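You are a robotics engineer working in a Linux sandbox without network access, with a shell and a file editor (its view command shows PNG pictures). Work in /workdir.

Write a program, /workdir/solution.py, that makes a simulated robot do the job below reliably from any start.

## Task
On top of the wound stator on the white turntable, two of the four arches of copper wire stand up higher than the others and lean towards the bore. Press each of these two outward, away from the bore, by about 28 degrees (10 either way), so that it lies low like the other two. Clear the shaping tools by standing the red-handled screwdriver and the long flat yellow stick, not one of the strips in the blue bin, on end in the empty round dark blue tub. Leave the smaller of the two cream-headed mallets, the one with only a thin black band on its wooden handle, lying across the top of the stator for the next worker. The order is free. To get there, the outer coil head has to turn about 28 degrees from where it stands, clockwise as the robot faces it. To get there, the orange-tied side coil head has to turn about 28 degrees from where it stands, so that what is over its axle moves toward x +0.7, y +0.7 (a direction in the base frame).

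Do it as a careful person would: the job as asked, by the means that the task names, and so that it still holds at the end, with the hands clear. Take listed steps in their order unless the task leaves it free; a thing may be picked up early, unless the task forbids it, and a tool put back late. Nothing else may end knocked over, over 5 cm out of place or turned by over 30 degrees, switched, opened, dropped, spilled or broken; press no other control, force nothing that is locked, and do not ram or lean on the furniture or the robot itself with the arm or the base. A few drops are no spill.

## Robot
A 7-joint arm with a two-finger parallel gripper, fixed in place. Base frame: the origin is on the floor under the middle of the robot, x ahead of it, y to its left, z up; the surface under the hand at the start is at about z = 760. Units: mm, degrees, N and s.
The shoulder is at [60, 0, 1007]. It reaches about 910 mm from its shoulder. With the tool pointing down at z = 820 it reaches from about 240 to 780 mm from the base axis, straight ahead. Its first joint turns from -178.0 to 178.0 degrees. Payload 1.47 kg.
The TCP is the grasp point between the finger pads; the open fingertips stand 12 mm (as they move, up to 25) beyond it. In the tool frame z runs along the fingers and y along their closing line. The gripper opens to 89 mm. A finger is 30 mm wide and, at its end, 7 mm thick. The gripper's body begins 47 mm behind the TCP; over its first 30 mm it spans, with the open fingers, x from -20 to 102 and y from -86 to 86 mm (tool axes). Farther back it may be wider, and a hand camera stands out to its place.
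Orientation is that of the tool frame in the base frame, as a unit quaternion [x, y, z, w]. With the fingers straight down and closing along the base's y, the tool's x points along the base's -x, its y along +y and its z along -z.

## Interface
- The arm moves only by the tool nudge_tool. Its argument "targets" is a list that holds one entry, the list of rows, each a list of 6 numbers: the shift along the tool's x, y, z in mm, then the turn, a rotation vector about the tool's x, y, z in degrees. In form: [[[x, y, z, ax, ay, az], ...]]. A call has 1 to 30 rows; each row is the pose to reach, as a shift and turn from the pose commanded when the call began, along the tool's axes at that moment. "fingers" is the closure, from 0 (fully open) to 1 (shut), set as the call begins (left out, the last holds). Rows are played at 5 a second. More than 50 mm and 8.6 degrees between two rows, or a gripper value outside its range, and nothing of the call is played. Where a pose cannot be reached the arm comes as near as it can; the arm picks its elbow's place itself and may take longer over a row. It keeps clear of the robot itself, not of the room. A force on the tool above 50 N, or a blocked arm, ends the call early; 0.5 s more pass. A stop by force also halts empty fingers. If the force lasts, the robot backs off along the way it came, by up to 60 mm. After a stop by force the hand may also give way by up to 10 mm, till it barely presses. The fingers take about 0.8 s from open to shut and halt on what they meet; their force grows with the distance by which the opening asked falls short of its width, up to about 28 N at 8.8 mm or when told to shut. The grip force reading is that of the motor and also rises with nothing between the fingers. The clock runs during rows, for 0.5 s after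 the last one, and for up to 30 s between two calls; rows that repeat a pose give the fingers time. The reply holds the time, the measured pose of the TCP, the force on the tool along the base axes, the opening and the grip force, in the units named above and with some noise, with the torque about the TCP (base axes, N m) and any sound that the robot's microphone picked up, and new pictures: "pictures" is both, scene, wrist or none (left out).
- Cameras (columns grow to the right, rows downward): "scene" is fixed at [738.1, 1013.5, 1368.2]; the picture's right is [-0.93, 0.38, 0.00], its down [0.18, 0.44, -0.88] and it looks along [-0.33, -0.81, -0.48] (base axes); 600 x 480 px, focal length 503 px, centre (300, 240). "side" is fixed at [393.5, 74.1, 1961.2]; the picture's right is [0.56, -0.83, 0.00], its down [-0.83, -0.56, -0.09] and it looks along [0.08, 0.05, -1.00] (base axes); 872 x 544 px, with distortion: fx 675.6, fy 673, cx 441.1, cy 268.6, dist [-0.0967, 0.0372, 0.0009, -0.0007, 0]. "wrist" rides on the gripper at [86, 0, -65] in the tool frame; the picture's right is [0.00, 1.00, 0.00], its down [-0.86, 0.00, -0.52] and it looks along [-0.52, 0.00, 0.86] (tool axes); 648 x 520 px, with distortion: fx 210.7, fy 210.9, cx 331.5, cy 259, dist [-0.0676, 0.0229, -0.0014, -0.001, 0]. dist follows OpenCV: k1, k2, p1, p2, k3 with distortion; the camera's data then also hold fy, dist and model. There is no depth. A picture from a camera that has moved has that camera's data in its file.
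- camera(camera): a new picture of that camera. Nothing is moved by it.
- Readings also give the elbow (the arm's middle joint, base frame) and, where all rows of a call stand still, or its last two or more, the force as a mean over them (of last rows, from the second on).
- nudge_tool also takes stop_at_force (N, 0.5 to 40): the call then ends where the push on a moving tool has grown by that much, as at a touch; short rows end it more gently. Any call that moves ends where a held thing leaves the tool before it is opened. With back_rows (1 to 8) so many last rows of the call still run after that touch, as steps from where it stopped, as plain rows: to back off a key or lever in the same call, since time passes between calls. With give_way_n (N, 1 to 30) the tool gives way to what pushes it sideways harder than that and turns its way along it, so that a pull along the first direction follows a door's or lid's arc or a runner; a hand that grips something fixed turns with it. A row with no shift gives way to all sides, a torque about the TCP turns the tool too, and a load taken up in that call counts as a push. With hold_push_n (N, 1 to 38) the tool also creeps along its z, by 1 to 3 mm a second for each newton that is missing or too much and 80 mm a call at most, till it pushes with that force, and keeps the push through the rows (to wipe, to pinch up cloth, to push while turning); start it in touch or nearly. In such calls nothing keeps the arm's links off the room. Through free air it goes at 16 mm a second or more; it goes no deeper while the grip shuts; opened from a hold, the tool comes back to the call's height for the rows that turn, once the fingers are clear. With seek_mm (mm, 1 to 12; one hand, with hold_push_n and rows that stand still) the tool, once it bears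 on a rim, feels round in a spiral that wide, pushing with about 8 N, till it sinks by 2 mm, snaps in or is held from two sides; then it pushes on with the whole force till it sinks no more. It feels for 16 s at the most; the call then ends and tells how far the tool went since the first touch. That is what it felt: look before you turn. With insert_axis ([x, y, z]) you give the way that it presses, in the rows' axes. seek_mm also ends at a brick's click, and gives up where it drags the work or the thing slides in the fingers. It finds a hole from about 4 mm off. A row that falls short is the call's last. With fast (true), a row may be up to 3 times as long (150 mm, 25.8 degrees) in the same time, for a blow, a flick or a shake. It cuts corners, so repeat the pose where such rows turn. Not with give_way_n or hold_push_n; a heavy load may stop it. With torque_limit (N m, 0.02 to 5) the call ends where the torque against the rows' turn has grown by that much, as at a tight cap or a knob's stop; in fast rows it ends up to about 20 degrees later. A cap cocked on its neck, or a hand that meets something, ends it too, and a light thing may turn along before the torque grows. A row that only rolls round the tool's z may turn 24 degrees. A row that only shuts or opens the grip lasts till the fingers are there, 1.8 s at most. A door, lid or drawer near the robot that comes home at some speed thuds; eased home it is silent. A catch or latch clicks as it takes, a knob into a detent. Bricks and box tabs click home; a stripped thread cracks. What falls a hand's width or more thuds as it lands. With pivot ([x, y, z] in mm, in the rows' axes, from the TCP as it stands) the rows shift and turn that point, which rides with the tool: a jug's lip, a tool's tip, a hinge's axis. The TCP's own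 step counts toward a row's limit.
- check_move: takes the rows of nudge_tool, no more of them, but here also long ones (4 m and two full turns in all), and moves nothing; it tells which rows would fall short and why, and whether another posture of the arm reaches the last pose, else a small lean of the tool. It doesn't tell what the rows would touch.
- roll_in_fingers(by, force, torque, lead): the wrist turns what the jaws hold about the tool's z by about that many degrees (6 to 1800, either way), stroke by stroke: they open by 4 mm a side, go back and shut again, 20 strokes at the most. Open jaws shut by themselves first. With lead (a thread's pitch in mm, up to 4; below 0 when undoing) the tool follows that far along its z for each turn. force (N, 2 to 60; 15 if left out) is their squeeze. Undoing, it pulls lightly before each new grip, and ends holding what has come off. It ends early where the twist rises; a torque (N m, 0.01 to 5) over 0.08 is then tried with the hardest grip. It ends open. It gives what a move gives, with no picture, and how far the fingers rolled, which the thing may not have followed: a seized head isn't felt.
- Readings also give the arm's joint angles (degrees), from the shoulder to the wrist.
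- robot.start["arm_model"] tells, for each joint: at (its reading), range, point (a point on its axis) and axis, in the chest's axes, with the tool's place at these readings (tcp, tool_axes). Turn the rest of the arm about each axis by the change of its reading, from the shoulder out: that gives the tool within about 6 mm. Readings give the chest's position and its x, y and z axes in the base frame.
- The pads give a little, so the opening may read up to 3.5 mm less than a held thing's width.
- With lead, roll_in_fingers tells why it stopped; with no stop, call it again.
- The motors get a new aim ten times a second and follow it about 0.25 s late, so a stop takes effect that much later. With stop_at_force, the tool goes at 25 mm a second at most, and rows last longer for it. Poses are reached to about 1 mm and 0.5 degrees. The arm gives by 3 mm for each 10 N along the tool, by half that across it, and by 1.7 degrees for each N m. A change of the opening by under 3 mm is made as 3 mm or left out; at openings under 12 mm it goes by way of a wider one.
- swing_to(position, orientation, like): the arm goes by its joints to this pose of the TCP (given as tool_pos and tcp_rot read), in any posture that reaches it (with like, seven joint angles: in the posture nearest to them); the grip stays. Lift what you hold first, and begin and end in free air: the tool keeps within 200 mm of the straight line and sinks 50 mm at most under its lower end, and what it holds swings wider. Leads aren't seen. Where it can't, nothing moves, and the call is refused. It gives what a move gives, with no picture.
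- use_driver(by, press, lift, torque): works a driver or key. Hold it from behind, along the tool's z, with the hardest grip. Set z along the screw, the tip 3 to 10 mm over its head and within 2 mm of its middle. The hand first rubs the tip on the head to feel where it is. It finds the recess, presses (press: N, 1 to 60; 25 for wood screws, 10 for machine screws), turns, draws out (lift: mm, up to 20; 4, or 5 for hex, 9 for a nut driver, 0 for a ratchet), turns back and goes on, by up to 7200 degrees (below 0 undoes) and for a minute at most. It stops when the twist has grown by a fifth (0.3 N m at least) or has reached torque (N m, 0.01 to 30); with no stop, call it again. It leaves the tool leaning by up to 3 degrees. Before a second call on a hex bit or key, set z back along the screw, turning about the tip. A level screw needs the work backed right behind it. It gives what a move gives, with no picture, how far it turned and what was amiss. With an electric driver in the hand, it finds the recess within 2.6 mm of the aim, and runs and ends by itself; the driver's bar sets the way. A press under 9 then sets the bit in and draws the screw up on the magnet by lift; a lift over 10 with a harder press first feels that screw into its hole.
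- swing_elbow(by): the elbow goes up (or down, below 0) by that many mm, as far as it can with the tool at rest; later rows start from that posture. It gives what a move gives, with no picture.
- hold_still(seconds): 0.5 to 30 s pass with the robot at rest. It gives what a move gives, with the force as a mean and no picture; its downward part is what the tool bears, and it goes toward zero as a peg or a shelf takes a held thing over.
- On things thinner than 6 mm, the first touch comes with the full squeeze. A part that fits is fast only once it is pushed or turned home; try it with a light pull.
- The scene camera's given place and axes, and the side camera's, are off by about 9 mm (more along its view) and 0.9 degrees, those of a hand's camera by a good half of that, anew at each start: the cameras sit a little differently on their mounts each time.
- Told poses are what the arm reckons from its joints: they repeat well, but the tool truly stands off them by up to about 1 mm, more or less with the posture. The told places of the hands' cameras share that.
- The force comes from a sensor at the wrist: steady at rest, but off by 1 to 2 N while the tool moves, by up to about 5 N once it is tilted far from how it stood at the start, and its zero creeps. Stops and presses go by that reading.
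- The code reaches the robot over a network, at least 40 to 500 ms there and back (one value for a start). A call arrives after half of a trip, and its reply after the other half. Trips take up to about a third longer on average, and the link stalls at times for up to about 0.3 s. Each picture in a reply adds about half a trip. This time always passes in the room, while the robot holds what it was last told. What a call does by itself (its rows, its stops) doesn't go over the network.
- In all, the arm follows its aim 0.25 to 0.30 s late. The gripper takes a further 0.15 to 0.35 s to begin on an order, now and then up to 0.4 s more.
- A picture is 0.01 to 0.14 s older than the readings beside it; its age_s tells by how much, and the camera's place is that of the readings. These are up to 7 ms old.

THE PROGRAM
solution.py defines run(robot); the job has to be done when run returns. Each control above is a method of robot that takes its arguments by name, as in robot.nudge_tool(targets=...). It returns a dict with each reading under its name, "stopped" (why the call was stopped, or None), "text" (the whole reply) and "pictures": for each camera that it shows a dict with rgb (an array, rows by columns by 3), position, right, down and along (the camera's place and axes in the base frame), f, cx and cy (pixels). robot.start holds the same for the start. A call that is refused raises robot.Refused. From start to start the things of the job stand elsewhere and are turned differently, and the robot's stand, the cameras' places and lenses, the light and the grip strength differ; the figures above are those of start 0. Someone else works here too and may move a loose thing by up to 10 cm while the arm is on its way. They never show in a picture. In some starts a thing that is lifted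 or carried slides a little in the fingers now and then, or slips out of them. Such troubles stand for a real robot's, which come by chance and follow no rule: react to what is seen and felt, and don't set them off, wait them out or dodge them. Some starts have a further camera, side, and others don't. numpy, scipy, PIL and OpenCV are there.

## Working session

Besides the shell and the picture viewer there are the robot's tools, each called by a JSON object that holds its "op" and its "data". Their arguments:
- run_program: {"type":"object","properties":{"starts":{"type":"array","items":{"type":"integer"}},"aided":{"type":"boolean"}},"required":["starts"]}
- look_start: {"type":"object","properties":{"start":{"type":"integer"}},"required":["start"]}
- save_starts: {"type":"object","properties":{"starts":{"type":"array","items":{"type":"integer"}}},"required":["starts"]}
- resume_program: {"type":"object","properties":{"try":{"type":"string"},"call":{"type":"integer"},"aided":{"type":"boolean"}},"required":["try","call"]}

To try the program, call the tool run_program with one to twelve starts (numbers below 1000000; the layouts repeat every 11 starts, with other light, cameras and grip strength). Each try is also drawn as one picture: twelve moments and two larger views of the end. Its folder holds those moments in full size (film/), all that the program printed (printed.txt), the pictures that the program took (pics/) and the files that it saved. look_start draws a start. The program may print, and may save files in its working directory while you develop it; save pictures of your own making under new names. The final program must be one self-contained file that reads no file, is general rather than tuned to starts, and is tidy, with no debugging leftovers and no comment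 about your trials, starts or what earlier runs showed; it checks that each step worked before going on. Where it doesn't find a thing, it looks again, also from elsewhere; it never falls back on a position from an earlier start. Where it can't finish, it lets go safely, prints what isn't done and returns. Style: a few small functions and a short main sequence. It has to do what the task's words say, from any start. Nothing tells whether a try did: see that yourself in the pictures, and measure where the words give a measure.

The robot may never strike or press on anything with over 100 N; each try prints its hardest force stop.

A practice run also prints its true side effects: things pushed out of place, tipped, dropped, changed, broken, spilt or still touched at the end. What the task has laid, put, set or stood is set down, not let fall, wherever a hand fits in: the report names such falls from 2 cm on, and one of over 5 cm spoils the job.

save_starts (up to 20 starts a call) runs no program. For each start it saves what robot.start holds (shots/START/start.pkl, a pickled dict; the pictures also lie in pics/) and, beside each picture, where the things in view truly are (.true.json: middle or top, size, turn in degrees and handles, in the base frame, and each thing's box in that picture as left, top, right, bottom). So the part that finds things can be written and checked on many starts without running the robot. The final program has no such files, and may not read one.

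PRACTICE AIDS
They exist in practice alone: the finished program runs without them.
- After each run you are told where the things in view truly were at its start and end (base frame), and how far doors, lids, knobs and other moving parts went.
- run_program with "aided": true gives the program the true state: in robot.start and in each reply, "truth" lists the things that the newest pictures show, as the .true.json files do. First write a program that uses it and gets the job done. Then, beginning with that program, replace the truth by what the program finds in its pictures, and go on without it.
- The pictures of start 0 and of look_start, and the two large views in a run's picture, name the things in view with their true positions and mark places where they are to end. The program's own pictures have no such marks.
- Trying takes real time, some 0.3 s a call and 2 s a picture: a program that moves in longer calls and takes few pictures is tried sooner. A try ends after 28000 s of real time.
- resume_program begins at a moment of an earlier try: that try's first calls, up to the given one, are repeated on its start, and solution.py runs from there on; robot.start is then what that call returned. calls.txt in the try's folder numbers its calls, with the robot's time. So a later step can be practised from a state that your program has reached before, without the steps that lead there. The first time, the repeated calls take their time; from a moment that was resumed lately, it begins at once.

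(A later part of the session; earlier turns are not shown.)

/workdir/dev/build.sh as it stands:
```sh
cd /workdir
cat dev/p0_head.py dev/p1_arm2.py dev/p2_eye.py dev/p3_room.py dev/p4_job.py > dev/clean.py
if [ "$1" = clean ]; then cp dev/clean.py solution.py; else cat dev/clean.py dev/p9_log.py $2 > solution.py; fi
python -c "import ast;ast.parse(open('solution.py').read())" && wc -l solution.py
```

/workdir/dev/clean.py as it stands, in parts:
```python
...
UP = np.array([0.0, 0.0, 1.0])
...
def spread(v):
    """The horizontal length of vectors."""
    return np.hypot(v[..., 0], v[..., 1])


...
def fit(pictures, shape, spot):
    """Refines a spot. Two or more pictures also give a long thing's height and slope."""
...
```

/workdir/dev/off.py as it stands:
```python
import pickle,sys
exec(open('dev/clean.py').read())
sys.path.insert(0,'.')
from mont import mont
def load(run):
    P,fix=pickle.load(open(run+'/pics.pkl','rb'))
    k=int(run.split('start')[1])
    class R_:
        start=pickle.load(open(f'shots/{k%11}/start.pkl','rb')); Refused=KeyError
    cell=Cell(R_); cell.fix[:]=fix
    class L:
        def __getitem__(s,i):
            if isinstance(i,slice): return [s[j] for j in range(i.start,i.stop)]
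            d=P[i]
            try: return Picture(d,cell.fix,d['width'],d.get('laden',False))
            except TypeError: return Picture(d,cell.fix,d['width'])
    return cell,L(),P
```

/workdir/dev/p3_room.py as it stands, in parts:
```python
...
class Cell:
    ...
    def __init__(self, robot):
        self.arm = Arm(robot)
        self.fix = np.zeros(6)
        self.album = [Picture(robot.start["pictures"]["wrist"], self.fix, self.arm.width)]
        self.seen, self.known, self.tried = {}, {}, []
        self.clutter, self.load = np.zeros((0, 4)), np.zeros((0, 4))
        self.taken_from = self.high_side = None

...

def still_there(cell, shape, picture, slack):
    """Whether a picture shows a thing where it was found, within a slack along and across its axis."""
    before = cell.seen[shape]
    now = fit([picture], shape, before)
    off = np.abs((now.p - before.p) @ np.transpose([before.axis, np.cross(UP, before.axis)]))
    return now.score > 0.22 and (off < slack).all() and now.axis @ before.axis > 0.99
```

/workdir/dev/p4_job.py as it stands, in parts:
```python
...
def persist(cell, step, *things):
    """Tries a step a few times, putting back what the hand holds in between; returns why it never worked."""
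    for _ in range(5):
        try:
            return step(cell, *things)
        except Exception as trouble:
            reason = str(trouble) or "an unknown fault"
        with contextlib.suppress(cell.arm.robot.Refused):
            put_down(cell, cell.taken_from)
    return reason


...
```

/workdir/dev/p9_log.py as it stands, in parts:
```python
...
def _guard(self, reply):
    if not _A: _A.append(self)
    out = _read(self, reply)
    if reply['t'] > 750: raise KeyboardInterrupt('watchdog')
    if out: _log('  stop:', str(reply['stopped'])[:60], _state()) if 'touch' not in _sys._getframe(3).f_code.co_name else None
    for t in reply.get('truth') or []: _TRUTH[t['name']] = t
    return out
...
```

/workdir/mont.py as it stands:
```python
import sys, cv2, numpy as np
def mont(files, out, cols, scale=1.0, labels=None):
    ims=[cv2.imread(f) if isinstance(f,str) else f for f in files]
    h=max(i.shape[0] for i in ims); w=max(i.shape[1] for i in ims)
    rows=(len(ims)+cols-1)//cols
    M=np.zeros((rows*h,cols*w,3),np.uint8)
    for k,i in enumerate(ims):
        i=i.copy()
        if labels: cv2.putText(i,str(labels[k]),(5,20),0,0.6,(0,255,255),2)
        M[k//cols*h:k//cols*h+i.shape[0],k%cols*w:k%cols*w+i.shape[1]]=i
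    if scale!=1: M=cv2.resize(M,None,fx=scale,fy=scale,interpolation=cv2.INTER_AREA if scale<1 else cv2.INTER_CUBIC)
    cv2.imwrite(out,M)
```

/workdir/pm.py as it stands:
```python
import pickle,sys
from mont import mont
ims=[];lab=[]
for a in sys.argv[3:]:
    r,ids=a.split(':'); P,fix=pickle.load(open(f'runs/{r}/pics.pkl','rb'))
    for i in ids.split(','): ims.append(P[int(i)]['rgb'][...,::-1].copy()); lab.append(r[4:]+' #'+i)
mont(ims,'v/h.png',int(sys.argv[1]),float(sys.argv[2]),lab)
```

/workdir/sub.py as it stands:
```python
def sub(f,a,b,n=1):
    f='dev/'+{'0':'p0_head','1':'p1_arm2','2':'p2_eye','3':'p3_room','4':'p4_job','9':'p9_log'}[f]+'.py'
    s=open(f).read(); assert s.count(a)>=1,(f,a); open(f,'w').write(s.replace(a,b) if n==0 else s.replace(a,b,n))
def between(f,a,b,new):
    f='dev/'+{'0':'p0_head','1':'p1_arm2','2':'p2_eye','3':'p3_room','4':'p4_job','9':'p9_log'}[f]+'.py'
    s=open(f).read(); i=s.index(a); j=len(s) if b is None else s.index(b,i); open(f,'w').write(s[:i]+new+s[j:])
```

```bash
cd /workdir; grep -l "s 0.00) off\|s 0.13) off" runs/01[35]*/log.txt; grep -h "s 0.00) off\|s 0.13) off\|s 0.24) off\|s 0.36) off" runs/01[35]*/log.txt; python pm.py 3 0.85 015_start5:18,39,47,36 015_start8:40 015_start1:31
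```

```text
runs/013_start0/log.txt
runs/013_start2/log.txt
runs/013_start4/log.txt
222.9   glance [#28] Spot([465.3, 315.8, 845.0] yaw 0 sl 0.0 s 0.13) off 7.4
335.1   glance [#49] Spot([536.8, 489.8, 765.6] yaw 97 sl 7.5 s 0.36) off 4.2
198.2   glance [#20] Spot([430.7, 357.9, 845.0] yaw 0 sl 0.0 s 0.00) off 1.4
197.2   glance [#20] Spot([554.0, -215.7, 845.0] yaw 0 sl 0.0 s 0.00) off 1.4
251.4   glance [#31] Spot([722.2, -104.9, 769.1] yaw 51 sl 7.5 s 0.36) off 2.1
285.9   glance [#33] Spot([553.8, -215.4, 845.0] yaw 0 sl 0.0 s 0.00) off 1.4
246.0   glance [#31] Spot([433.2, 485.7, 769.0] yaw 97 sl 5.5 s 0.24) off 3.0
```

View /workdir/v/h.png

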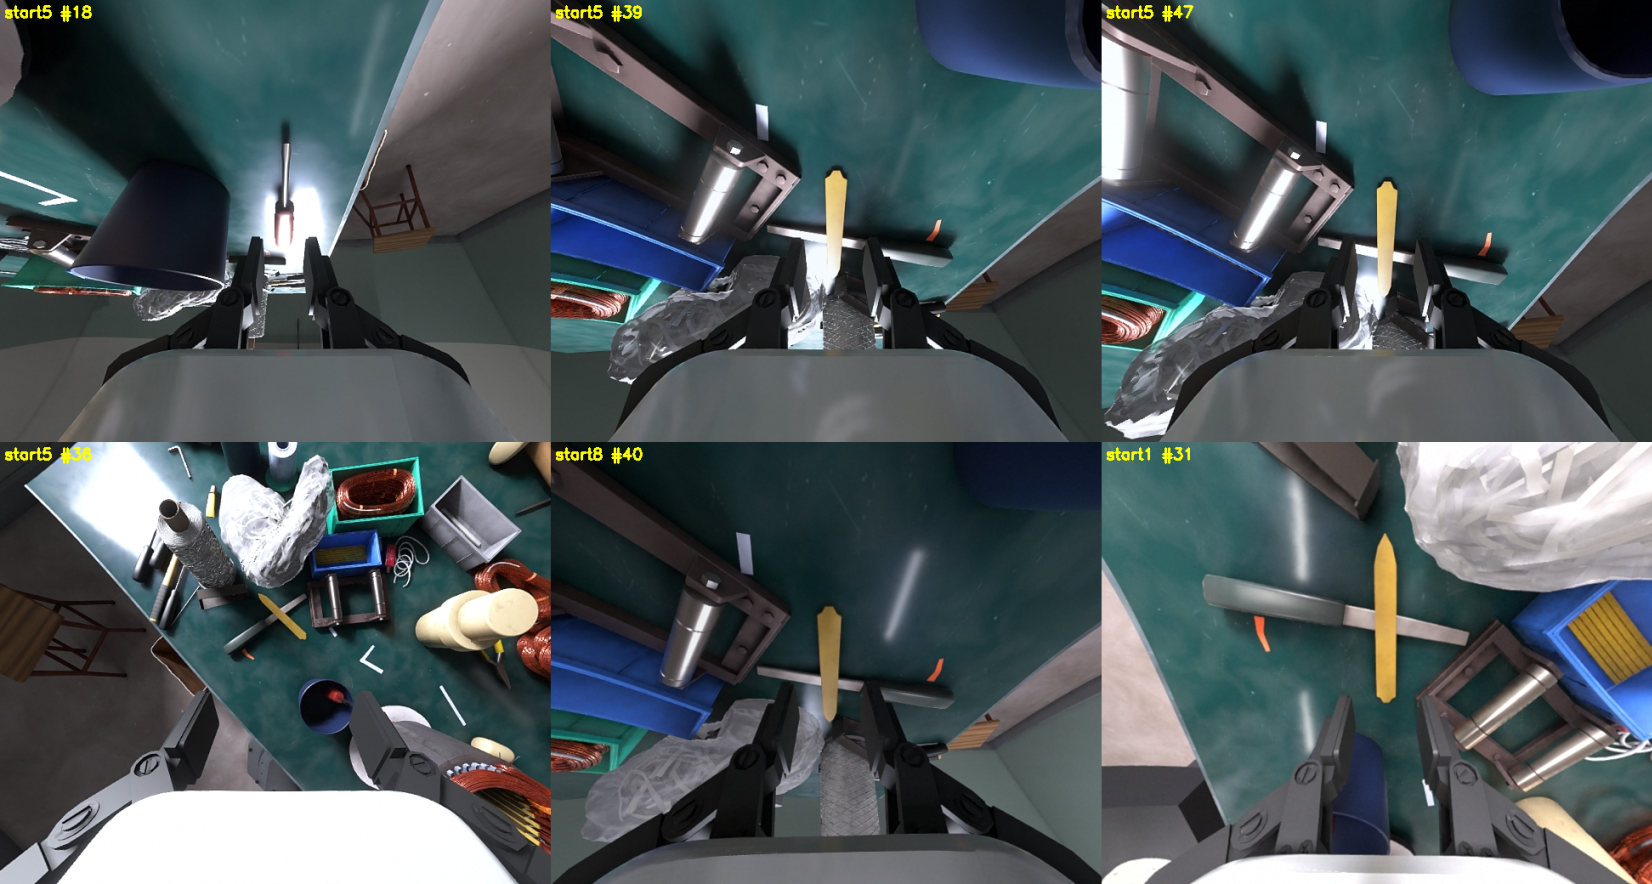

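```bash
cd /workdir; python - <<'E'
from sub import *
between('3','def still_there','\n\n\n','''def still_there(cell, shape, picture, slack):
    """Whether a picture shows a thing where it was found, within a slack along and across its axis. Glare can hide
    it, so a poor picture is let pass where the thing was missed before and then found again in the same place."""
    before = cell.seen[shape]
    now = fit([picture], shape, before)
    if now.score < 0.22:
        cell.missed.append(before.p)
        return any(spread(place - before.p) < 8 for place in cell.missed[:-1])
    off = np.abs((now.p - before.p) @ np.transpose([before.axis, np.cross(UP, before.axis)]))
    return (off < slack).all() and now.axis @ before.axis > 0.99''')
sub('3','self.seen, self.known, self.tried = {}, {}, []','self.seen, self.known, self.tried, self.missed = {}, {}, [], []')
sub('4','''    for _ in range(5):
        try:
            return step''','''    for _ in range(8):
        try:
            return step''')
sub('9',"reply['t'] > 750","reply['t'] > 1300")
E
sh dev/build.sh; OMP_NUM_THREADS=1 timeout 550 python dev/t_plan.py 0 2>&1 | tail -15
```

```text
1057 solution.py
0/0 j2 -40 z 1220 moves 119 room -7 cpu 9 ['red g74 cam1 r28', 'yel g98 cam1 r27']
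1/0 j2 -49 z 1220 moves 113 room -7 cpu 10 ['red g84 cam-1 r20', 'yel g88 cam-1 r15']
2/0 j2 -49 z 1220 moves 109 room -7 cpu 8 ['red g94 cam1 r18', 'yel g98 cam1 r27']
3/0 j2 -46 z 1220 moves 132 room -7 cpu 9 ['put down', '!the hand has no room to take the red screwdriver to the tub', 'red g94 cam1 r18', 'yel g98 cam1 r27']
4/0 j2 -42 z 1220 moves 117 room -5 cpu 9 ['red g94 cam1 r18', 'yel g98 cam1 r27']
5/0 j2 -49 z 1220 moves 113 room -7 cpu 9 ['red g64 cam1 r26', 'yel g98 cam1 r27']
6/0 j2 -43 z 1220 moves 112 room -7 cpu 12 ['red g94 cam1 r18', 'yel g98 cam1 r27']
7/0 j2 -43 z 1220 moves 109 room -7 cpu 12 ['red g94 cam1 r18', 'yel g98 cam1 r27']
8/0 j2 -48 z 1220 moves 112 room -7 cpu 10 ['red g94 cam1 r18', 'yel g98 cam1 r27']
9/0 j2 -35 z 1223 moves 119 room -7 cpu 7 ['red g94 cam1 r18', 'yel g88 cam-1 r15']
10/0 j2 -40 z 1220 moves 124 room -7 cpu 10 ['red g84 cam1 r23', 'yel g98 cam1 r27']
```

{"op": "run_program", "data": {"starts": [11,12,13,14,15,16,17,18,19,20,21], "aided": true}}

```text
start 11: the program ran to its end; ended at 370 s after 210 calls; force stops 0; side effects: none; picture: runs/022_start11/film.png
truly, at the start (base frame, mm): outer coil head middle [551.0, 68.0, 971.0], turned to -28.0 degrees (shut -30.0, open 14.0); orange-tied side coil head middle [544.0, 124.0, 973.0], turned to -28.0 degrees (shut -30.0, open 14.0); red screwdriver middle [394.0, 444.0, 769.0], turned 2.0 degrees; dark blue tub middle [462.0, 310.0, 803.0], turned 91.0 degrees; yellow slot stick middle [536.0, 487.0, 769.0], turned -85.0 degrees; small nylon mallet middle [571.0, -104.0, 774.0], turned -154.0 degrees; wound stator middle [518.0, 98.0, 872.0], turned -135.0 degrees; inner coil head middle [488.0, 132.0, 964.0], turned to -0.0 degrees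 (shut -30.0, open 36.0); untied side coil head middle [488.0, 68.0, 964.0], turned to -0.0 degrees (shut -30.0, open 14.0)
truly, at the end (base frame, mm): outer coil head middle [559.0, 61.0, 962.0], turned to -1.1 degrees (shut -30.0, open 14.0); orange-tied side coil head middle [551.0, 131.0, 966.0], turned to -5.6 degrees (shut -30.0, open 14.0); red screwdriver middle [472.0, 332.0, 841.0], turned 110.0 degrees; dark blue tub middle [459.0, 310.0, 803.0], turned 89.0 degrees; yellow slot stick middle [417.0, 321.0, 836.0], turned 158.0 degrees; small nylon mallet middle [519.0, 75.0, 983.0], turned -98.0 degrees; wound stator middle [518.0, 98.0, 872.0], turned -135.0 degrees; untied side coil head middle [488.0, 68.0, 964.0], turned to -0.2 degrees (shut -30.0, open 14.0); inner coil head middle [489.0, 132.0, 964.0], turned to -0.2 degrees (shut -30.0, open 36.0); turntable middle [520.0, 100.0, 776.0], turned to -0.2 degrees (shut 0.0, open 360.0); turntable base middle [520.0, 100.0, 765.0], turned -90.0 degrees; insulation paper strip middle [482.0, -99.0, 760.0], its own corners [[426.0, -84.0, 760.0], [424.0, -92.0, 760.0], [538.0, -115.0, 760.0], [540.0, -106.0, 760.0]], 100% lying open; insulation paper strip middle [697.0, 66.0, 760.0], its own corners [[702.0, 121.0, 760.0], [685.0, 12.0, 760.0], [691.0, 11.0, 760.0], [709.0, 120.0, 760.0]], 100% lying open; thread offcut middle [340.0, 77.0, 761.0]
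truly, parts that move: outer coil head turns from -30 (shut) to 14 (open) degrees: -28 at the start, -28 to -1.1 on the way, -1.1 at the end; orange-tied side coil head turns from -30 (shut) to 14 (open) degrees: -28 at the start, -28 to -5.6 on the way, -5.6 at the end; inner coil head turns from -30 (shut) to 36 (open) degrees: -0 at the start, -0.2 to -0 on the way, -0.2 at the end; untied side coil head turns from -30 (shut) to 14 (open) degrees: -0 at the start, -0.3 to -0 on the way, -0.2 at the end; turntable turns from 0 (shut) to 360 (open) degrees: 0 at the start, -2.5 to 3.2 on the way, -0.2 at the end; cradle roller turns from 0 (shut) to 360 (open) degrees: -0 at the start, -0 to -0 on the way, -0 at the end; tongs arm turns from 0 (shut) to 17 (open) degrees: -0 at the start, -0 to -0 on the way, -0 at the end; cradle roller turns from 0 (shut) to 360 (open) degrees: -0 at the start, -0 to -0 on the way, -0 at the end

start 12: the program ran to its end; ended at 613 s after 294 calls; force stops 0; side effects: none; picture: runs/022_start12/film.png
truly, at the start (base frame, mm): outer coil head middle [501.0, 118.0, 971.0], turned to -28.0 degrees (shut -30.0, open 14.0); orange-tied side coil head middle [494.0, 174.0, 973.0], turned to -28.0 degrees (shut -30.0, open 14.0); red screwdriver middle [311.0, 441.0, 769.0], turned -123.0 degrees; dark blue tub middle [453.0, 377.0, 803.0], turned -88.0 degrees; yellow slot stick middle [486.0, 537.0, 769.0], turned -85.0 degrees; small nylon mallet middle [521.0, -54.0, 774.0], turned -154.0 degrees; wound stator middle [468.0, 148.0, 872.0], turned -135.0 degrees; untied side coil head middle [438.0, 118.0, 964.0], turned to -0.0 degrees (shut -30.0, open 14.0); inner coil head middle [438.0,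 182.0, 964.0], turned to -0.0 degrees (shut -30.0, open 36.0); insulation paper strip middle [432.0, -49.0, 760.0], its own corners [[376.0, -33.0, 760.0], [375.0, -42.0, 760.0], [488.0, -65.0, 760.0], [490.0, -56.0, 760.0]], 100% lying open
truly, at the end (base frame, mm): outer coil head middle [510.0, 112.0, 962.0], turned to -0.9 degrees (shut -30.0, open 14.0); orange-tied side coil head middle [500.0, 182.0, 966.0], turned to -5.8 degrees (shut -30.0, open 14.0); red screwdriver middle [452.0, 358.0, 841.0], turned 9.0 degrees; dark blue tub middle [453.0, 377.0, 803.0], turned -88.0 degrees; yellow slot stick middle [486.0, 537.0, 769.0], turned -85.0 degrees; small nylon mallet middle [470.0, 126.0, 983.0], turned -94.0 degrees; wound stator middle [468.0, 148.0, 872.0], turned -134.0 degrees; untied side coil head middle [439.0, 117.0, 964.0], turned to -0.3 degrees (shut -30.0, open 14.0); inner coil head middle [438.0, 181.0, 964.0], turned to -0.2 degrees (shut -30.0, open 36.0); turntable middle [470.0, 150.0, 776.0], turned to 1.4 degrees (shut 0.0, open 360.0); turntable base middle [470.0, 150.0, 765.0], turned -90.0 degrees; insulation paper strip middle [647.0, 116.0, 760.0], its own corners [[652.0, 171.0, 760.0], [635.0, 62.0, 760.0], [641.0, 61.0, 760.0], [659.0, 170.0, 760.0]], 100% lying open; nylon shaping mandrel middle [726.0, 283.0, 832.0], turned -90.0 degrees; insulation paper strip middle [432.0, -49.0, 760.0], its own corners [[376.0, -33.0, 760.0], [375.0, -42.0, 760.0], [488.0, -65.0, 760.0], [490.0, -56.0, 760.0]], 100% lying open
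truly, parts that move: outer coil head turns from -30 (shut) to 14 (open) degrees: -28 at the start, -28 to -0.9 on the way, -0.9 at the end; orange-tied side coil head turns from -30 (shut) to 14 (open) degrees: -28 at the start, -28 to -5.8 on the way, -5.8 at the end; untied side coil head turns from -30 (shut) to 14 (open) degrees: -0 at the start, -0.3 to -0 on the way, -0.3 at the end; inner coil head turns from -30 (shut) to 36 (open) degrees: -0 at the start, -0.2 to -0 on the way, -0.2 at the end; turntable turns from 0 (shut) to 360 (open) degrees: 0 at the start, -1 to 3.9 on the way, 1.4 at the end; cradle roller turns from 0 (shut) to 360 (open) degrees: -0 at the start, -0 to -0 on the way, -0 at the end; tongs arm turns from 0 (shut) to 17 (open) degrees: -0 at the start, -0 to -0 on the way, -0 at the end; cradle roller turns from 0 (shut) to 360 (open) degrees: -0 at the start, -0 to -0 on the way, -0 at the end
Not done: standing the stick in the tub (the hand has no room to take the yellow stick to the tub).

start 13: the program ran to its end; ended at 381 s after 222 calls; force stops 0; side effects: none; picture: runs/022_start13/film.png
truly, at the start (base frame, mm): outer coil head middle [501.0, 118.0, 971.0], turned to -28.0 degrees (shut -30.0, open 14.0); orange-tied side coil head middle [494.0, 174.0, 973.0], turned to -28.0 degrees (shut -30.0, open 14.0); red screwdriver middle [304.0, 431.0, 769.0], turned 66.0 degrees; dark blue tub middle [430.0, 360.0, 803.0], turned -90.0 degrees; yellow slot stick middle [486.0, 537.0, 769.0], turned -85.0 degrees; small nylon mallet middle [521.0, -54.0, 774.0], turned -154.0 degrees; wound stator middle [468.0, 148.0, 872.0], turned -135.0 degrees; untied side coil head middle [438.0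, 118.0, 964.0], turned to -0.0 degrees (shut -30.0, open 14.0); inner coil head middle [438.0, 182.0, 964.0], turned to -0.0 degrees (shut -30.0, open 36.0); insulation paper strip middle [432.0, -49.0, 760.0], its own corners [[376.0, -33.0, 760.0], [375.0, -42.0, 760.0], [488.0, -65.0, 760.0], [490.0, -56.0, 760.0]], 100% lying open
truly, at the end (base frame, mm): outer coil head middle [511.0, 113.0, 962.0], turned to 0.4 degrees (shut -30.0, open 14.0); orange-tied side coil head middle [500.0, 184.0, 964.0], turned to -1.2 degrees (shut -30.0, open 14.0); red screwdriver middle [457.0, 368.0, 841.0], turned -15.0 degrees; dark blue tub middle [429.0, 359.0, 803.0], turned -90.0 degrees; yellow slot stick middle [392.0, 338.0, 836.0], turned -145.0 degrees; small nylon mallet middle [473.0, 126.0, 982.0], turned -85.0 degrees; wound stator middle [468.0, 148.0, 872.0], turned -132.0 degrees; untied side coil head middle [440.0, 116.0, 964.0], turned to -0.2 degrees (shut -30.0, open 14.0); inner coil head middle [437.0, 180.0, 964.0], turned to -0.1 degrees (shut -30.0, open 36.0); turntable middle [470.0, 150.0, 776.0], turned to 3.4 degrees (shut 0.0, open 360.0); turntable base middle [470.0, 150.0, 765.0], turned -90.0 degrees; insulation paper strip middle [647.0, 116.0, 760.0], its own corners [[652.0, 171.0, 760.0], [635.0, 62.0, 760.0], [641.0, 61.0, 760.0], [659.0, 170.0, 760.0]], 100% lying open; nylon shaping mandrel middle [726.0, 283.0, 832.0], turned -90.0 degrees; insulation paper strip middle [432.0, -49.0, 760.0], its own corners [[376.0, -33.0, 760.0], [375.0, -42.0, 760.0], [488.0, -65.0, 760.0], [490.0, -56.0, 760.0]], 100% lying open
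truly, parts that move: outer coil head turns from -30 (shut) to 14 (open) degrees: -28 at the start, -28 to 0.4 on the way, 0.4 at the end; orange-tied side coil head turns from -30 (shut) to 14 (open) degrees: -28 at the start, -28 to -1.2 on the way, -1.2 at the end; untied side coil head turns from -30 (shut) to 14 (open) degrees: -0 at the start, -0.2 to -0 on the way, -0.2 at the end; inner coil head turns from -30 (shut) to 36 (open) degrees: -0 at the start, -0.1 to -0 on the way, -0.1 at the end; turntable turns from 0 (shut) to 360 (open) degrees: 0 at the start, -0.3 to 5.4 on the way, 3.4 at the end; cradle roller turns from 0 (shut) to 360 (open) degrees: -0 at the start, -0 to -0 on the way, -0 at the end; tongs arm turns from 0 (shut) to 17 (open) degrees: -0 at the start, -0 to -0 on the way, -0 at the end; cradle roller turns from 0 (shut) to 360 (open) degrees: -0 at the start, -0 to -0 on the way, -0 at the end

start 14: the program ran to its end; ended at 443 s after 249 calls; force stops 0; side effects: none; picture: runs/022_start14/film.png
truly, at the start (base frame, mm): outer coil head middle [509.0, -271.0, 971.0], turned to -28.0 degrees (shut -30.0, open 14.0); orange-tied side coil head middle [543.0, -226.0, 973.0], turned to -28.0 degrees (shut -30.0, open 14.0); red screwdriver middle [576.0, 37.0, 769.0], turned -119.0 degrees; dark blue tub middle [629.0, -49.0, 803.0], turned -135.0 degrees; yellow slot stick middle [794.0, 37.0, 769.0], turned -130.0 degrees; small nylon mallet middle [401.0, -407.0, 774.0], turned 161.0 degrees; wound stator middle [506.0, -226.0, 872.0], turned -180.0 degrees; inner coil head middle [509.0, -181.0, 964.0], turned to -0.0 degrees (shut -30.0, open 36.0); untied side coil head middle [464.0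, -226.0, 964.0], turned to -0.0 degrees (shut -30.0, open 14.0)
truly, at the end (base frame, mm): outer coil head middle [511.0, -281.0, 963.0], turned to -1.7 degrees (shut -30.0, open 14.0); orange-tied side coil head middle [553.0, -225.0, 966.0], turned to -6.4 degrees (shut -30.0, open 14.0); red screwdriver middle [650.0, -38.0, 841.0], turned -173.0 degrees; dark blue tub middle [629.0, -49.0, 803.0], turned -135.0 degrees; yellow slot stick middle [587.0, -39.0, 836.0], turned 169.0 degrees; small nylon mallet middle [491.0, -245.0, 983.0], turned -138.0 degrees; wound stator middle [506.0, -226.0, 872.0], turned -178.0 degrees; untied side coil head middle [464.0, -228.0, 964.0], turned to -0.2 degrees (shut -30.0, open 14.0); inner coil head middle [508.0, -182.0, 964.0], turned to -0.2 degrees (shut -30.0, open 36.0); turntable middle [509.0, -226.0, 776.0], turned to 1.7 degrees (shut 0.0, open 360.0); turntable base middle [509.0, -226.0, 765.0], turned -135.0 degrees; insulation paper strip middle [342.0, -340.0, 760.0], its own corners [[313.0, -290.0, 760.0], [306.0, -295.0, 760.0], [370.0, -391.0, 760.0], [378.0, -386.0, 760.0]], 100% lying open; insulation paper strip middle [610.0, -375.0, 760.0], its own corners [[653.0, -340.0, 760.0], [563.0, -405.0, 760.0], [567.0, -410.0, 760.0], [657.0, -346.0, 760.0]], 100% lying open; thread offcut middle [365.0, -115.0, 761.0]
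truly, parts that move: outer coil head turns from -30 (shut) to 14 (open) degrees: -28 at the start, -28 to -1.7 on the way, -1.7 at the end; orange-tied side coil head turns from -30 (shut) to 14 (open) degrees: -28 at the start, -28 to -6.4 on the way, -6.4 at the end; inner coil head turns from -30 (shut) to 36 (open) degrees: -0 at the start, -0.2 to -0 on the way, -0.2 at the end; untied side coil head turns from -30 (shut) to 14 (open) degrees: -0 at the start, -0.3 to -0 on the way, -0.2 at the end; turntable turns from 0 (shut) to 360 (open) degrees: 0 at the start, -0.8 to 4.8 on the way, 1.7 at the end; cradle roller turns from 0 (shut) to 360 (open) degrees: -0 at the start, -0 to -0 on the way, -0 at the end; tongs arm turns from 0 (shut) to 17 (open) degrees: -0 at the start, -0 to -0 on the way, -0 at the end; cradle roller turns from 0 (shut) to 360 (open) degrees: -0 at the start, -0 to -0 on the way, -0 at the end

start 15: the program ran to its end; ended at 403 s after 217 calls; force stops 0; side effects: none; picture: runs/022_start15/film.png
truly, at the start (base frame, mm): outer coil head middle [438.0, -412.0, 971.0], turned to -28.0 degrees (shut -30.0, open 14.0); orange-tied side coil head middle [473.0, -367.0, 973.0], turned to -28.0 degrees (shut -30.0, open 14.0); red screwdriver middle [482.0, -84.0, 769.0], turned -134.0 degrees; dark blue tub middle [555.0, -214.0, 803.0], turned 148.0 degrees; yellow slot stick middle [724.0, -105.0, 769.0], turned -130.0 degrees; small nylon mallet middle [330.0, -548.0, 774.0], turned 161.0 degrees; wound stator middle [435.0, -368.0, 872.0], turned -180.0 degrees; untied side coil head middle [393.0, -368.0, 964.0], turned to -0.0 degrees (shut -30.0, open 14.0); inner coil head middle [438.0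, -323.0, 964.0], turned to -0.0 degrees (shut -30.0, open 36.0); insulation paper strip middle [271.0, -482.0, 760.0], its own corners [[243.0, -431.0, 760.0], [235.0, -436.0, 760.0], [299.0, -532.0, 760.0], [307.0, -527.0, 760.0]], 100% lying open
truly, at the end (base frame, mm): outer coil head middle [438.0, -423.0, 962.0], turned to -0.8 degrees (shut -30.0, open 14.0); orange-tied side coil head middle [482.0, -368.0, 966.0], turned to -6.1 degrees (shut -30.0, open 14.0); red screwdriver middle [573.0, -205.0, 841.0], turned 168.0 degrees; dark blue tub middle [550.0, -213.0, 803.0], turned 147.0 degrees; yellow slot stick middle [509.0, -203.0, 836.0], turned 158.0 degrees; small nylon mallet middle [420.0, -384.0, 983.0], turned -141.0 degrees; wound stator middle [435.0, -368.0, 872.0], turned 180.0 degrees; untied side coil head middle [393.0, -368.0, 964.0], turned to -0.2 degrees (shut -30.0, open 14.0); inner coil head middle [439.0, -323.0, 964.0], turned to -0.2 degrees (shut -30.0, open 36.0); turntable middle [439.0, -368.0, 776.0], turned to -0.2 degrees (shut 0.0, open 360.0); insulation paper strip middle [271.0, -482.0, 760.0], its own corners [[243.0, -431.0, 760.0], [235.0, -436.0, 760.0], [299.0, -532.0, 760.0], [307.0, -527.0, 760.0]], 100% lying open; thread offcut middle [295.0, -257.0, 761.0]; insulation paper strip middle [539.0, -517.0, 760.0], its own corners [[582.0, -482.0, 760.0], [493.0, -546.0, 760.0], [497.0, -552.0, 760.0], [586.0, -487.0, 760.0]], 100% lying open
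truly, parts that move: outer coil head turns from -30 (shut) to 14 (open) degrees: -28 at the start, -28 to -0.8 on the way, -0.8 at the end; orange-tied side coil head turns from -30 (shut) to 14 (open) degrees: -28 at the start, -28 to -6.1 on the way, -6.1 at the end; untied side coil head turns from -30 (shut) to 14 (open) degrees: -0 at the start, -0.3 to -0 on the way, -0.2 at the end; inner coil head turns from -30 (shut) to 36 (open) degrees: -0 at the start, -0.2 to -0 on the way, -0.2 at the end; turntable turns from 0 (shut) to 360 (open) degrees: 0 at the start, -6.1 to 2.3 on the way, -0.2 at the end; long-nose pliers handle turns from 0 (shut) to 32 (open) degrees: 0 at the start, 0 to 0 on the way, 0 at the end; cradle roller turns from 0 (shut) to 360 (open) degrees: -0 at the start, -0 to -0 on the way, -0 at the end; cradle roller turns from 0 (shut) to 360 (open) degrees: -0 at the start, -0 to -0 on the way, -0 at the end

start 16: the program ran to its end; ended at 509 s after 296 calls; force stops 0; side effects: none; picture: runs/022_start16/film.png
truly, at the start (base frame, mm): outer coil head middle [501.0, 118.0, 971.0], turned to -28.0 degrees (shut -30.0, open 14.0); orange-tied side coil head middle [494.0, 174.0, 973.0], turned to -28.0 degrees (shut -30.0, open 14.0); red screwdriver middle [326.0, 371.0, 769.0], turned -96.0 degrees; dark blue tub middle [423.0, 348.0, 803.0], turned -18.0 degrees; yellow slot stick middle [486.0, 537.0, 769.0], turned -85.0 degrees; small nylon mallet middle [521.0, -54.0, 774.0], turned -154.0 degrees; wound stator middle [468.0, 148.0, 872.0], turned -135.0 degrees; untied side coil head middle [438.0, 118.0, 964.0], turned to -0.0 degrees (shut -30.0, open 14.0); inner coil head middle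 [438.0, 182.0, 964.0], turned to -0.0 degrees (shut -30.0, open 36.0)
truly, at the end (base frame, mm): outer coil head middle [511.0, 113.0, 962.0], turned to 0.1 degrees (shut -30.0, open 14.0); orange-tied side coil head middle [500.0, 182.0, 966.0], turned to -5.0 degrees (shut -30.0, open 14.0); red screwdriver middle [448.0, 364.0, 841.0], turned -9.0 degrees; dark blue tub middle [424.0, 349.0, 803.0], turned -18.0 degrees; yellow slot stick middle [417.0, 335.0, 816.0], turned -83.0 degrees; small nylon mallet middle [473.0, 126.0, 982.0], turned -87.0 degrees; wound stator middle [468.0, 148.0, 872.0], turned -133.0 degrees; untied side coil head middle [439.0, 117.0, 964.0], turned to -0.2 degrees (shut -30.0, open 14.0); inner coil head middle [437.0, 180.0, 964.0], turned to -0.2 degrees (shut -30.0, open 36.0); turntable middle [470.0, 150.0, 776.0], turned to 2.4 degrees (shut 0.0, open 360.0); turntable base middle [470.0, 150.0, 765.0], turned -90.0 degrees; insulation paper strip middle [647.0, 116.0, 760.0], its own corners [[652.0, 171.0, 760.0], [635.0, 62.0, 760.0], [641.0, 61.0, 760.0], [659.0, 170.0, 760.0]], 100% lying open; nylon shaping mandrel middle [726.0, 283.0, 832.0], turned -90.0 degrees; insulation paper strip middle [432.0, -49.0, 760.0], its own corners [[376.0, -33.0, 760.0], [375.0, -42.0, 760.0], [488.0, -65.0, 760.0], [490.0, -56.0, 760.0]], 100% lying open
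truly, parts that move: outer coil head turns from -30 (shut) to 14 (open) degrees: -28 at the start, -28 to 0.1 on the way, 0.1 at the end; orange-tied side coil head turns from -30 (shut) to 14 (open) degrees: -28 at the start, -28 to -5 on the way, -5 at the end; untied side coil head turns from -30 (shut) to 14 (open) degrees: -0 at the start, -0.3 to -0 on the way, -0.2 at the end; inner coil head turns from -30 (shut) to 36 (open) degrees: -0 at the start, -0.2 to -0 on the way, -0.2 at the end; turntable turns from 0 (shut) to 360 (open) degrees: 0 at the start, -2.6 to 3.8 on the way, 2.4 at the end; cradle roller turns from 0 (shut) to 360 (open) degrees: -0 at the start, -0 to -0 on the way, -0 at the end; cradle roller turns from 0 (shut) to 360 (open) degrees: -0 at the start, -0 to -0 on the way, -0 at the end; cradle roller turns from 0 (shut) to 360 (open) degrees: -0 at the start, -0 to -0 on the way, -0 at the end

start 17: the program ran to its end; ended at 453 s after 246 calls; force stops 0; side effects: none; picture: runs/022_start17/film.png
truly, at the start (base frame, mm): outer coil head middle [368.0, -483.0, 971.0], turned to -28.0 degrees (shut -30.0, open 14.0); orange-tied side coil head middle [402.0, -438.0, 973.0], turned to -28.0 degrees (shut -30.0, open 14.0); red screwdriver middle [468.0, -112.0, 769.0], turned 48.0 degrees; dark blue tub middle [487.0, -219.0, 803.0], turned 59.0 degrees; yellow slot stick middle [653.0, -175.0, 769.0], turned -130.0 degrees; small nylon mallet middle [259.0, -619.0, 774.0], turned 161.0 degrees; wound stator middle [365.0, -438.0, 872.0], turned -180.0 degrees
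truly, at the end (base frame, mm): outer coil head middle [368.0, -493.0, 962.0], turned to -0.1 degrees (shut -30.0, open 14.0); orange-tied side coil head middle [412.0, -439.0, 966.0], turned to -5.2 degrees (shut -30.0, open 14.0); red screwdriver middle [518.0, -305.0, 841.0], turned 29.0 degrees; dark blue tub middle [492.0, -304.0, 803.0], turned 57.0 degrees; yellow slot stick middle [463.0, -275.0, 835.0], turned 136.0 degrees; small nylon mallet middle [352.0, -457.0, 982.0], turned -135.0 degrees; wound stator middle [365.0, -439.0, 872.0], turned 180.0 degrees; untied side coil head middle [323.0, -438.0, 964.0], turned to -0.2 degrees (shut -30.0, open 14.0); inner coil head middle [368.0, -394.0, 964.0], turned to -0.2 degrees (shut -30.0, open 36.0); turntable middle [368.0, -438.0, 776.0], turned to -0.2 degrees (shut 0.0, open 360.0); turntable base middle [368.0, -438.0, 765.0], turned -135.0 degrees; insulation paper strip middle [200.0, -552.0, 760.0], its own corners [[172.0, -502.0, 760.0], [164.0, -507.0, 760.0], [229.0, -603.0, 760.0], [236.0, -598.0, 760.0]], 100% lying open; thread offcut middle [224.0, -327.0, 761.0]; insulation paper strip middle [469.0, -588.0, 760.0], its own corners [[512.0, -552.0, 760.0], [422.0, -617.0, 760.0], [426.0, -623.0, 760.0], [516.0, -558.0, 760.0]], 100% lying open
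truly, parts that move: outer coil head turns from -30 (shut) to 14 (open) degrees: -28 at the start, -28 to -0.1 on the way, -0.1 at the end; orange-tied side coil head turns from -30 (shut) to 14 (open) degrees: -28 at the start, -28 to -5.2 on the way, -5.2 at the end; inner coil head turns from -30 (shut) to 36 (open) degrees: -0 at the start, -0.2 to -0 on the way, -0.2 at the end; untied side coil head turns from -30 (shut) to 14 (open) degrees: -0 at the start, -0.3 to -0 on the way, -0.2 at the end; turntable turns from 0 (shut) to 360 (open) degrees: 0 at the start, -6.8 to 2.8 on the way, -0.2 at the end; cradle roller turns from 0 (shut) to 360 (open) degrees: -0 at the start, -0 to -0 on the way, -0 at the end; tongs arm turns from 0 (shut) to 17 (open) degrees: -0 at the start, -0 to -0 on the way, -0 at the end; cradle roller turns from 0 (shut) to 360 (open) degrees: -0 at the start, -0 to -0 on the way, -0 at the end

start 18: the program ran to its end; ended at 452 s after 217 calls; force stops 0; side effects: none; picture: runs/022_start18/film.png
truly, at the start (base frame, mm): outer coil head middle [451.0, 68.0, 971.0], turned to -28.0 degrees (shut -30.0, open 14.0); orange-tied side coil head middle [444.0, 124.0, 973.0], turned to -28.0 degrees (shut -30.0, open 14.0); red screwdriver middle [245.0, 263.0, 769.0], turned -69.0 degrees; dark blue tub middle [362.0, 326.0, 803.0], turned -11.0 degrees; yellow slot stick middle [436.0, 487.0, 769.0], turned -85.0 degrees; small nylon mallet middle [471.0, -104.0, 774.0], turned -154.0 degrees; wound stator middle [418.0, 98.0, 872.0], turned -135.0 degrees; inner coil head middle [388.0, 132.0, 964.0], turned to -0.0 degrees (shut -30.0, open 36.0); flat file middle [399.0, 501.0, 767.0],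 turned -7.0 degrees; orange tie scrap middle [322.0, 477.0, 760.0], its own corners [[317.0, 493.0, 760.0], [317.0, 478.0, 760.0], [327.0, 462.0, 760.0], [326.0, 493.0, 760.0]], 100% lying open; tongs arm middle [371.0, 606.0, 800.0], turned to -0.0 degrees (shut 0.0, open 17.0); untied side coil head middle [388.0, 68.0, 964.0], turned to -0.0 degrees (shut -30.0, open 14.0); lacing thread cone middle [393.0, 667.0, 847.0], turned -90.0 degrees; cradle roller middle [539.0, 437.0, 792.0], turned to -0.0 degrees (shut 0.0, open 360.0); paper offcut middle [500.0, 386.0, 760.0], its own corners [[497.0, 398.0, 760.0], [495.0, 374.0, 760.0], [503.0, 374.0, 760.0], [505.0, 397.0, 760.0]], 100% lying open; coil tongs middle [368.0, 608.0, 773.0], turned -29.0 degrees
truly, at the end (base frame, mm): outer coil head middle [459.0, 61.0, 961.0], turned to 1.6 degrees (shut -30.0, open 14.0); orange-tied side coil head middle [452.0, 132.0, 964.0], turned to -1.1 degrees (shut -30.0, open 14.0); red screwdriver middle [388.0, 340.0, 841.0], turned 3.0 degrees; dark blue tub middle [362.0, 326.0, 803.0], turned -11.0 degrees; yellow slot stick middle [349.0, 322.0, 815.0], turned 173.0 degrees; small nylon mallet middle [422.0, 75.0, 982.0], turned -89.0 degrees; wound stator middle [418.0, 98.0, 872.0], turned -135.0 degrees; untied side coil head middle [388.0, 68.0, 964.0], turned to -0.3 degrees (shut -30.0, open 14.0); inner coil head middle [389.0, 131.0, 964.0], turned to -0.2 degrees (shut -30.0, open 36.0); turntable middle [420.0, 100.0, 776.0], turned to 0.2 degrees (shut 0.0, open 360.0); nylon shaping mandrel middle [676.0, 233.0, 832.0], turned -90.0 degrees; insulation paper strip middle [597.0, 66.0, 760.0], its own corners [[602.0, 121.0, 760.0], [585.0, 12.0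, 760.0], [591.0, 11.0, 760.0], [609.0, 120.0, 760.0]], 100% lying open; insulation paper strip middle [382.0, -99.0, 760.0], its own corners [[326.0, -83.0, 760.0], [324.0, -92.0, 760.0], [438.0, -115.0, 760.0], [440.0, -106.0, 760.0]], 100% lying open
truly, parts that move: outer coil head turns from -30 (shut) to 14 (open) degrees: -28 at the start, -28 to 1.6 on the way, 1.6 at the end; orange-tied side coil head turns from -30 (shut) to 14 (open) degrees: -28 at the start, -28 to -1.1 on the way, -1.1 at the end; inner coil head turns from -30 (shut) to 36 (open) degrees: -0 at the start, -0.2 to -0 on the way, -0.2 at the end; tongs arm turns from 0 (shut) to 17 (open) degrees: -0 at the start, -0 to -0 on the way, -0 at the end; untied side coil head turns from -30 (shut) to 14 (open) degrees: -0 at the start, -0.3 to -0 on the way, -0.3 at the end; cradle roller turns from 0 (shut) to 360 (open) degrees: -0 at the start, -0 to -0 on the way, -0 at the end; turntable turns from 0 (shut) to 360 (open) degrees: 0 at the start, -2 to 3.4 on the way, 0.2 at the end; long-nose pliers handle turns from 0 (shut) to 32 (open) degrees: 0 at the start, 0 to 0 on the way, 0 at the end

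start 19: the program ran to its end; ended at 1055 s after 595 calls; force stops 0; side effects: none; picture: runs/022_start19/film.png
truly, at the start (base frame, mm): outer coil head middle [438.0, -271.0, 971.0], turned to -28.0 degrees (shut -30.0, open 14.0); orange-tied side coil head middle [473.0, -226.0, 973.0], turned to -28.0 degrees (shut -30.0, open 14.0); red screwdriver middle [570.0, 103.0, 769.0], turned -46.0 degrees; dark blue tub middle [535.0, -35.0, 803.0], turned -106.0 degrees; yellow slot stick middle [724.0, 37.0, 769.0], turned -130.0 degrees; small nylon mallet middle [330.0, -407.0, 774.0], turned 161.0 degrees; wound stator middle [435.0, -226.0, 872.0], turned -180.0 degrees; untied side coil head middle [393.0, -226.0, 964.0], turned to -0.0 degrees (shut -30.0, open 14.0); inner coil head middle [438.0, -181.0, 964.0], turned to -0.0 degrees (shut -30.0, open 36.0)
truly, at the end (base frame, mm): outer coil head middle [441.0, -281.0, 962.0], turned to -0.5 degrees (shut -30.0, open 14.0); orange-tied side coil head middle [483.0, -224.0, 965.0], turned to -4.0 degrees (shut -30.0, open 14.0); red screwdriver middle [550.0, -24.0, 841.0], turned -87.0 degrees; dark blue tub middle [535.0, -35.0, 803.0], turned -106.0 degrees; yellow slot stick middle [529.0, -49.0, 816.0], turned -82.0 degrees; small nylon mallet middle [424.0, -246.0, 982.0], turned -130.0 degrees; wound stator middle [435.0, -227.0, 872.0], turned -177.0 degrees; untied side coil head middle [393.0, -229.0, 964.0], turned to -0.2 degrees (shut -30.0, open 14.0); inner coil head middle [436.0, -182.0, 964.0], turned to -0.2 degrees (shut -30.0, open 36.0); turntable middle [439.0, -226.0, 776.0], turned to 3.0 degrees (shut 0.0, open 360.0); turntable base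 middle [439.0, -226.0, 765.0], turned -135.0 degrees; insulation paper strip middle [539.0, -375.0, 760.0], its own corners [[582.0, -340.0, 760.0], [492.0, -405.0, 760.0], [497.0, -411.0, 760.0], [586.0, -346.0, 760.0]], 100% lying open; nylon shaping mandrel middle [713.0, -313.0, 832.0], turned -135.0 degrees; insulation paper strip middle [271.0, -340.0, 760.0], its own corners [[242.0, -290.0, 760.0], [235.0, -295.0, 760.0], [299.0, -391.0, 760.0], [307.0, -386.0, 760.0]], 100% lying open
truly, parts that move: outer coil head turns from -30 (shut) to 14 (open) degrees: -28 at the start, -28 to -0.5 on the way, -0.5 at the end; orange-tied side coil head turns from -30 (shut) to 14 (open) degrees: -28 at the start, -28 to -4 on the way, -4 at the end; untied side coil head turns from -30 (shut) to 14 (open) degrees: -0 at the start, -0.3 to -0 on the way, -0.2 at the end; inner coil head turns from -30 (shut) to 36 (open) degrees: -0 at the start, -0.2 to -0 on the way, -0.2 at the end; turntable turns from 0 (shut) to 360 (open) degrees: 0 at the start, -1.6 to 3.8 on the way, 3 at the end; cradle roller turns from 0 (shut) to 360 (open) degrees: -0 at the start, -0 to -0 on the way, -0 at the end; tongs arm turns from 0 (shut) to 17 (open) degrees: -0 at the start, -0 to -0 on the way, -0 at the end; cradle roller turns from 0 (shut) to 360 (open) degrees: -0 at the start, -0 to -0 on the way, -0 at the end

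start 20: the program ran to its end; ended at 460 s after 230 calls; force stops 0; side effects: none; picture: runs/022_start20/film.png
truly, at the start (base frame, mm): outer coil head middle [509.0, -341.0, 971.0], turned to -28.0 degrees (shut -30.0, open 14.0); orange-tied side coil head middle [543.0, -297.0, 973.0], turned to -28.0 degrees (shut -30.0, open 14.0); red screwdriver middle [548.0, -17.0, 769.0], turned -148.0 degrees; dark blue tub middle [629.0, -120.0, 803.0], turned -135.0 degrees; yellow slot stick middle [794.0, -34.0, 769.0], turned -130.0 degrees; small nylon mallet middle [401.0, -478.0, 774.0], turned 161.0 degrees; wound stator middle [506.0, -297.0, 872.0], turned -180.0 degrees
truly, at the end (base frame, mm): outer coil head middle [513.0, -351.0, 963.0], turned to -1.8 degrees (shut -30.0, open 14.0); orange-tied side coil head middle [553.0, -294.0, 966.0], turned to -5.7 degrees (shut -30.0, open 14.0); red screwdriver middle [655.0, -117.0, 841.0], turned -142.0 degrees; dark blue tub middle [628.0, -120.0, 803.0], turned -135.0 degrees; yellow slot stick middle [585.0, -122.0, 836.0], turned 171.0 degrees; small nylon mallet middle [492.0, -316.0, 983.0], turned -131.0 degrees; wound stator middle [506.0, -297.0, 872.0], turned -176.0 degrees; untied side coil head middle [464.0, -300.0, 964.0], turned to -0.3 degrees (shut -30.0, open 14.0); inner coil head middle [506.0, -253.0, 964.0], turned to -0.2 degrees (shut -30.0, open 36.0); turntable middle [509.0, -297.0, 776.0], turned to 4.3 degrees (shut 0.0, open 360.0); turntable base middle [509.0, -297.0, 765.0], turned -135.0 degrees; insulation paper strip middle [342.0, -411.0, 760.0], its own corners [[313.0, -360.0, 760.0], [306.0, -365.0, 760.0], [370.0, -462.0, 760.0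], [378.0, -457.0, 760.0]], 100% lying open; insulation paper strip middle [610.0, -446.0, 760.0], its own corners [[653.0, -411.0, 760.0], [563.0, -476.0, 760.0], [567.0, -481.0, 760.0], [657.0, -417.0, 760.0]], 100% lying open; thread offcut middle [365.0, -186.0, 761.0]
truly, parts that move: outer coil head turns from -30 (shut) to 14 (open) degrees: -28 at the start, -28 to -1.8 on the way, -1.8 at the end; orange-tied side coil head turns from -30 (shut) to 14 (open) degrees: -28 at the start, -28 to -5.7 on the way, -5.7 at the end; inner coil head turns from -30 (shut) to 36 (open) degrees: -0 at the start, -0.2 to -0 on the way, -0.2 at the end; untied side coil head turns from -30 (shut) to 14 (open) degrees: -0 at the start, -0.3 to -0 on the way, -0.3 at the end; turntable turns from 0 (shut) to 360 (open) degrees: 0 at the start, -2.3 to 5 on the way, 4.3 at the end; cradle roller turns from 0 (shut) to 360 (open) degrees: -0 at the start, -0 to -0 on the way, -0 at the end; tongs arm turns from 0 (shut) to 17 (open) degrees: -0 at the start, -0 to -0 on the way, -0 at the end; cradle roller turns from 0 (shut) to 360 (open) degrees: -0 at the start, -0 to -0 on the way, -0 at the end

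start 21: the program ran to its end; ended at 443 s after 223 calls; force stops 0; side effects: none; picture: runs/022_start21/film.png
truly, at the start (base frame, mm): outer coil head middle [551.0, 118.0, 971.0], turned to -28.0 degrees (shut -30.0, open 14.0); orange-tied side coil head middle [544.0, 174.0, 973.0], turned to -28.0 degrees (shut -30.0, open 14.0); red screwdriver middle [338.0, 334.0, 769.0], turned -113.0 degrees; dark blue tub middle [455.0, 331.0, 803.0], turned -90.0 degrees; yellow slot stick middle [536.0, 537.0, 769.0], turned -85.0 degrees; small nylon mallet middle [571.0, -54.0, 774.0], turned -154.0 degrees; wound stator middle [518.0, 148.0, 872.0], turned -135.0 degrees; untied side coil head middle [488.0, 118.0, 964.0], turned to -0.0 degrees (shut -30.0, open 14.0); inner coil head middle [488.0, 182.0, 964.0], turned to -0.0 degrees (shut -30.0, open 36.0); insulation paper strip middle [482.0, -49.0, 760.0], its own corners [[426.0, -34.0, 760.0], [425.0, -42.0, 760.0], [538.0, -65.0, 760.0], [540.0, -56.0, 760.0]], 100% lying open
truly, at the end (base frame, mm): outer coil head middle [563.0, 116.0, 962.0], turned to -1.1 degrees (shut -30.0, open 14.0); orange-tied side coil head middle [548.0, 184.0, 966.0], turned to -5.3 degrees (shut -30.0, open 14.0); red screwdriver middle [469.0, 350.0, 841.0], turned -15.0 degrees; dark blue tub middle [447.0, 333.0, 803.0], turned -93.0 degrees; yellow slot stick middle [435.0, 319.0, 816.0], turned -86.0 degrees; small nylon mallet middle [525.0, 125.0, 982.0], turned -81.0 degrees; wound stator middle [518.0, 147.0, 872.0], turned -129.0 degrees; untied side coil head middle [492.0, 115.0, 964.0], turned to -0.3 degrees (shut -30.0, open 14.0); inner coil head middle [485.0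, 178.0, 964.0], turned to -0.2 degrees (shut -30.0, open 36.0); turntable middle [520.0, 150.0, 776.0], turned to 6.3 degrees (shut 0.0, open 360.0); turntable base middle [520.0, 150.0, 765.0], turned -90.0 degrees; insulation paper strip middle [482.0, -49.0, 760.0], its own corners [[426.0, -34.0, 760.0], [425.0, -42.0, 760.0], [538.0, -65.0, 760.0], [540.0, -56.0, 760.0]], 100% lying open; insulation paper strip middle [697.0, 116.0, 760.0], its own corners [[702.0, 171.0, 760.0], [685.0, 62.0, 760.0], [691.0, 61.0, 760.0], [709.0, 170.0, 760.0]], 100% lying open; thread offcut middle [340.0, 127.0, 761.0]
truly, parts that move: outer coil head turns from -30 (shut) to 14 (open) degrees: -28 at the start, -28 to -1.1 on the way, -1.1 at the end; orange-tied side coil head turns from -30 (shut) to 14 (open) degrees: -28 at the start, -28 to -5.3 on the way, -5.3 at the end; untied side coil head turns from -30 (shut) to 14 (open) degrees: -0 at the start, -0.3 to -0 on the way, -0.3 at the end; inner coil head turns from -30 (shut) to 36 (open) degrees: -0 at the start, -0.2 to -0 on the way, -0.2 at the end; turntable turns from 0 (shut) to 360 (open) degrees: 0 at the start, -0.7 to 6.5 on the way, 6.3 at the end; cradle roller turns from 0 (shut) to 360 (open) degrees: -0 at the start, -0 to -0 on the way, -0 at the end; tongs arm turns from 0 (shut) to 17 (open) degrees: -0 at the start, -0 to -0 on the way, -0 at the end; cradle roller turns from 0 (shut) to 360 (open) degrees: -0 at the start, -0 to -0 on the way, -0 at the end
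```

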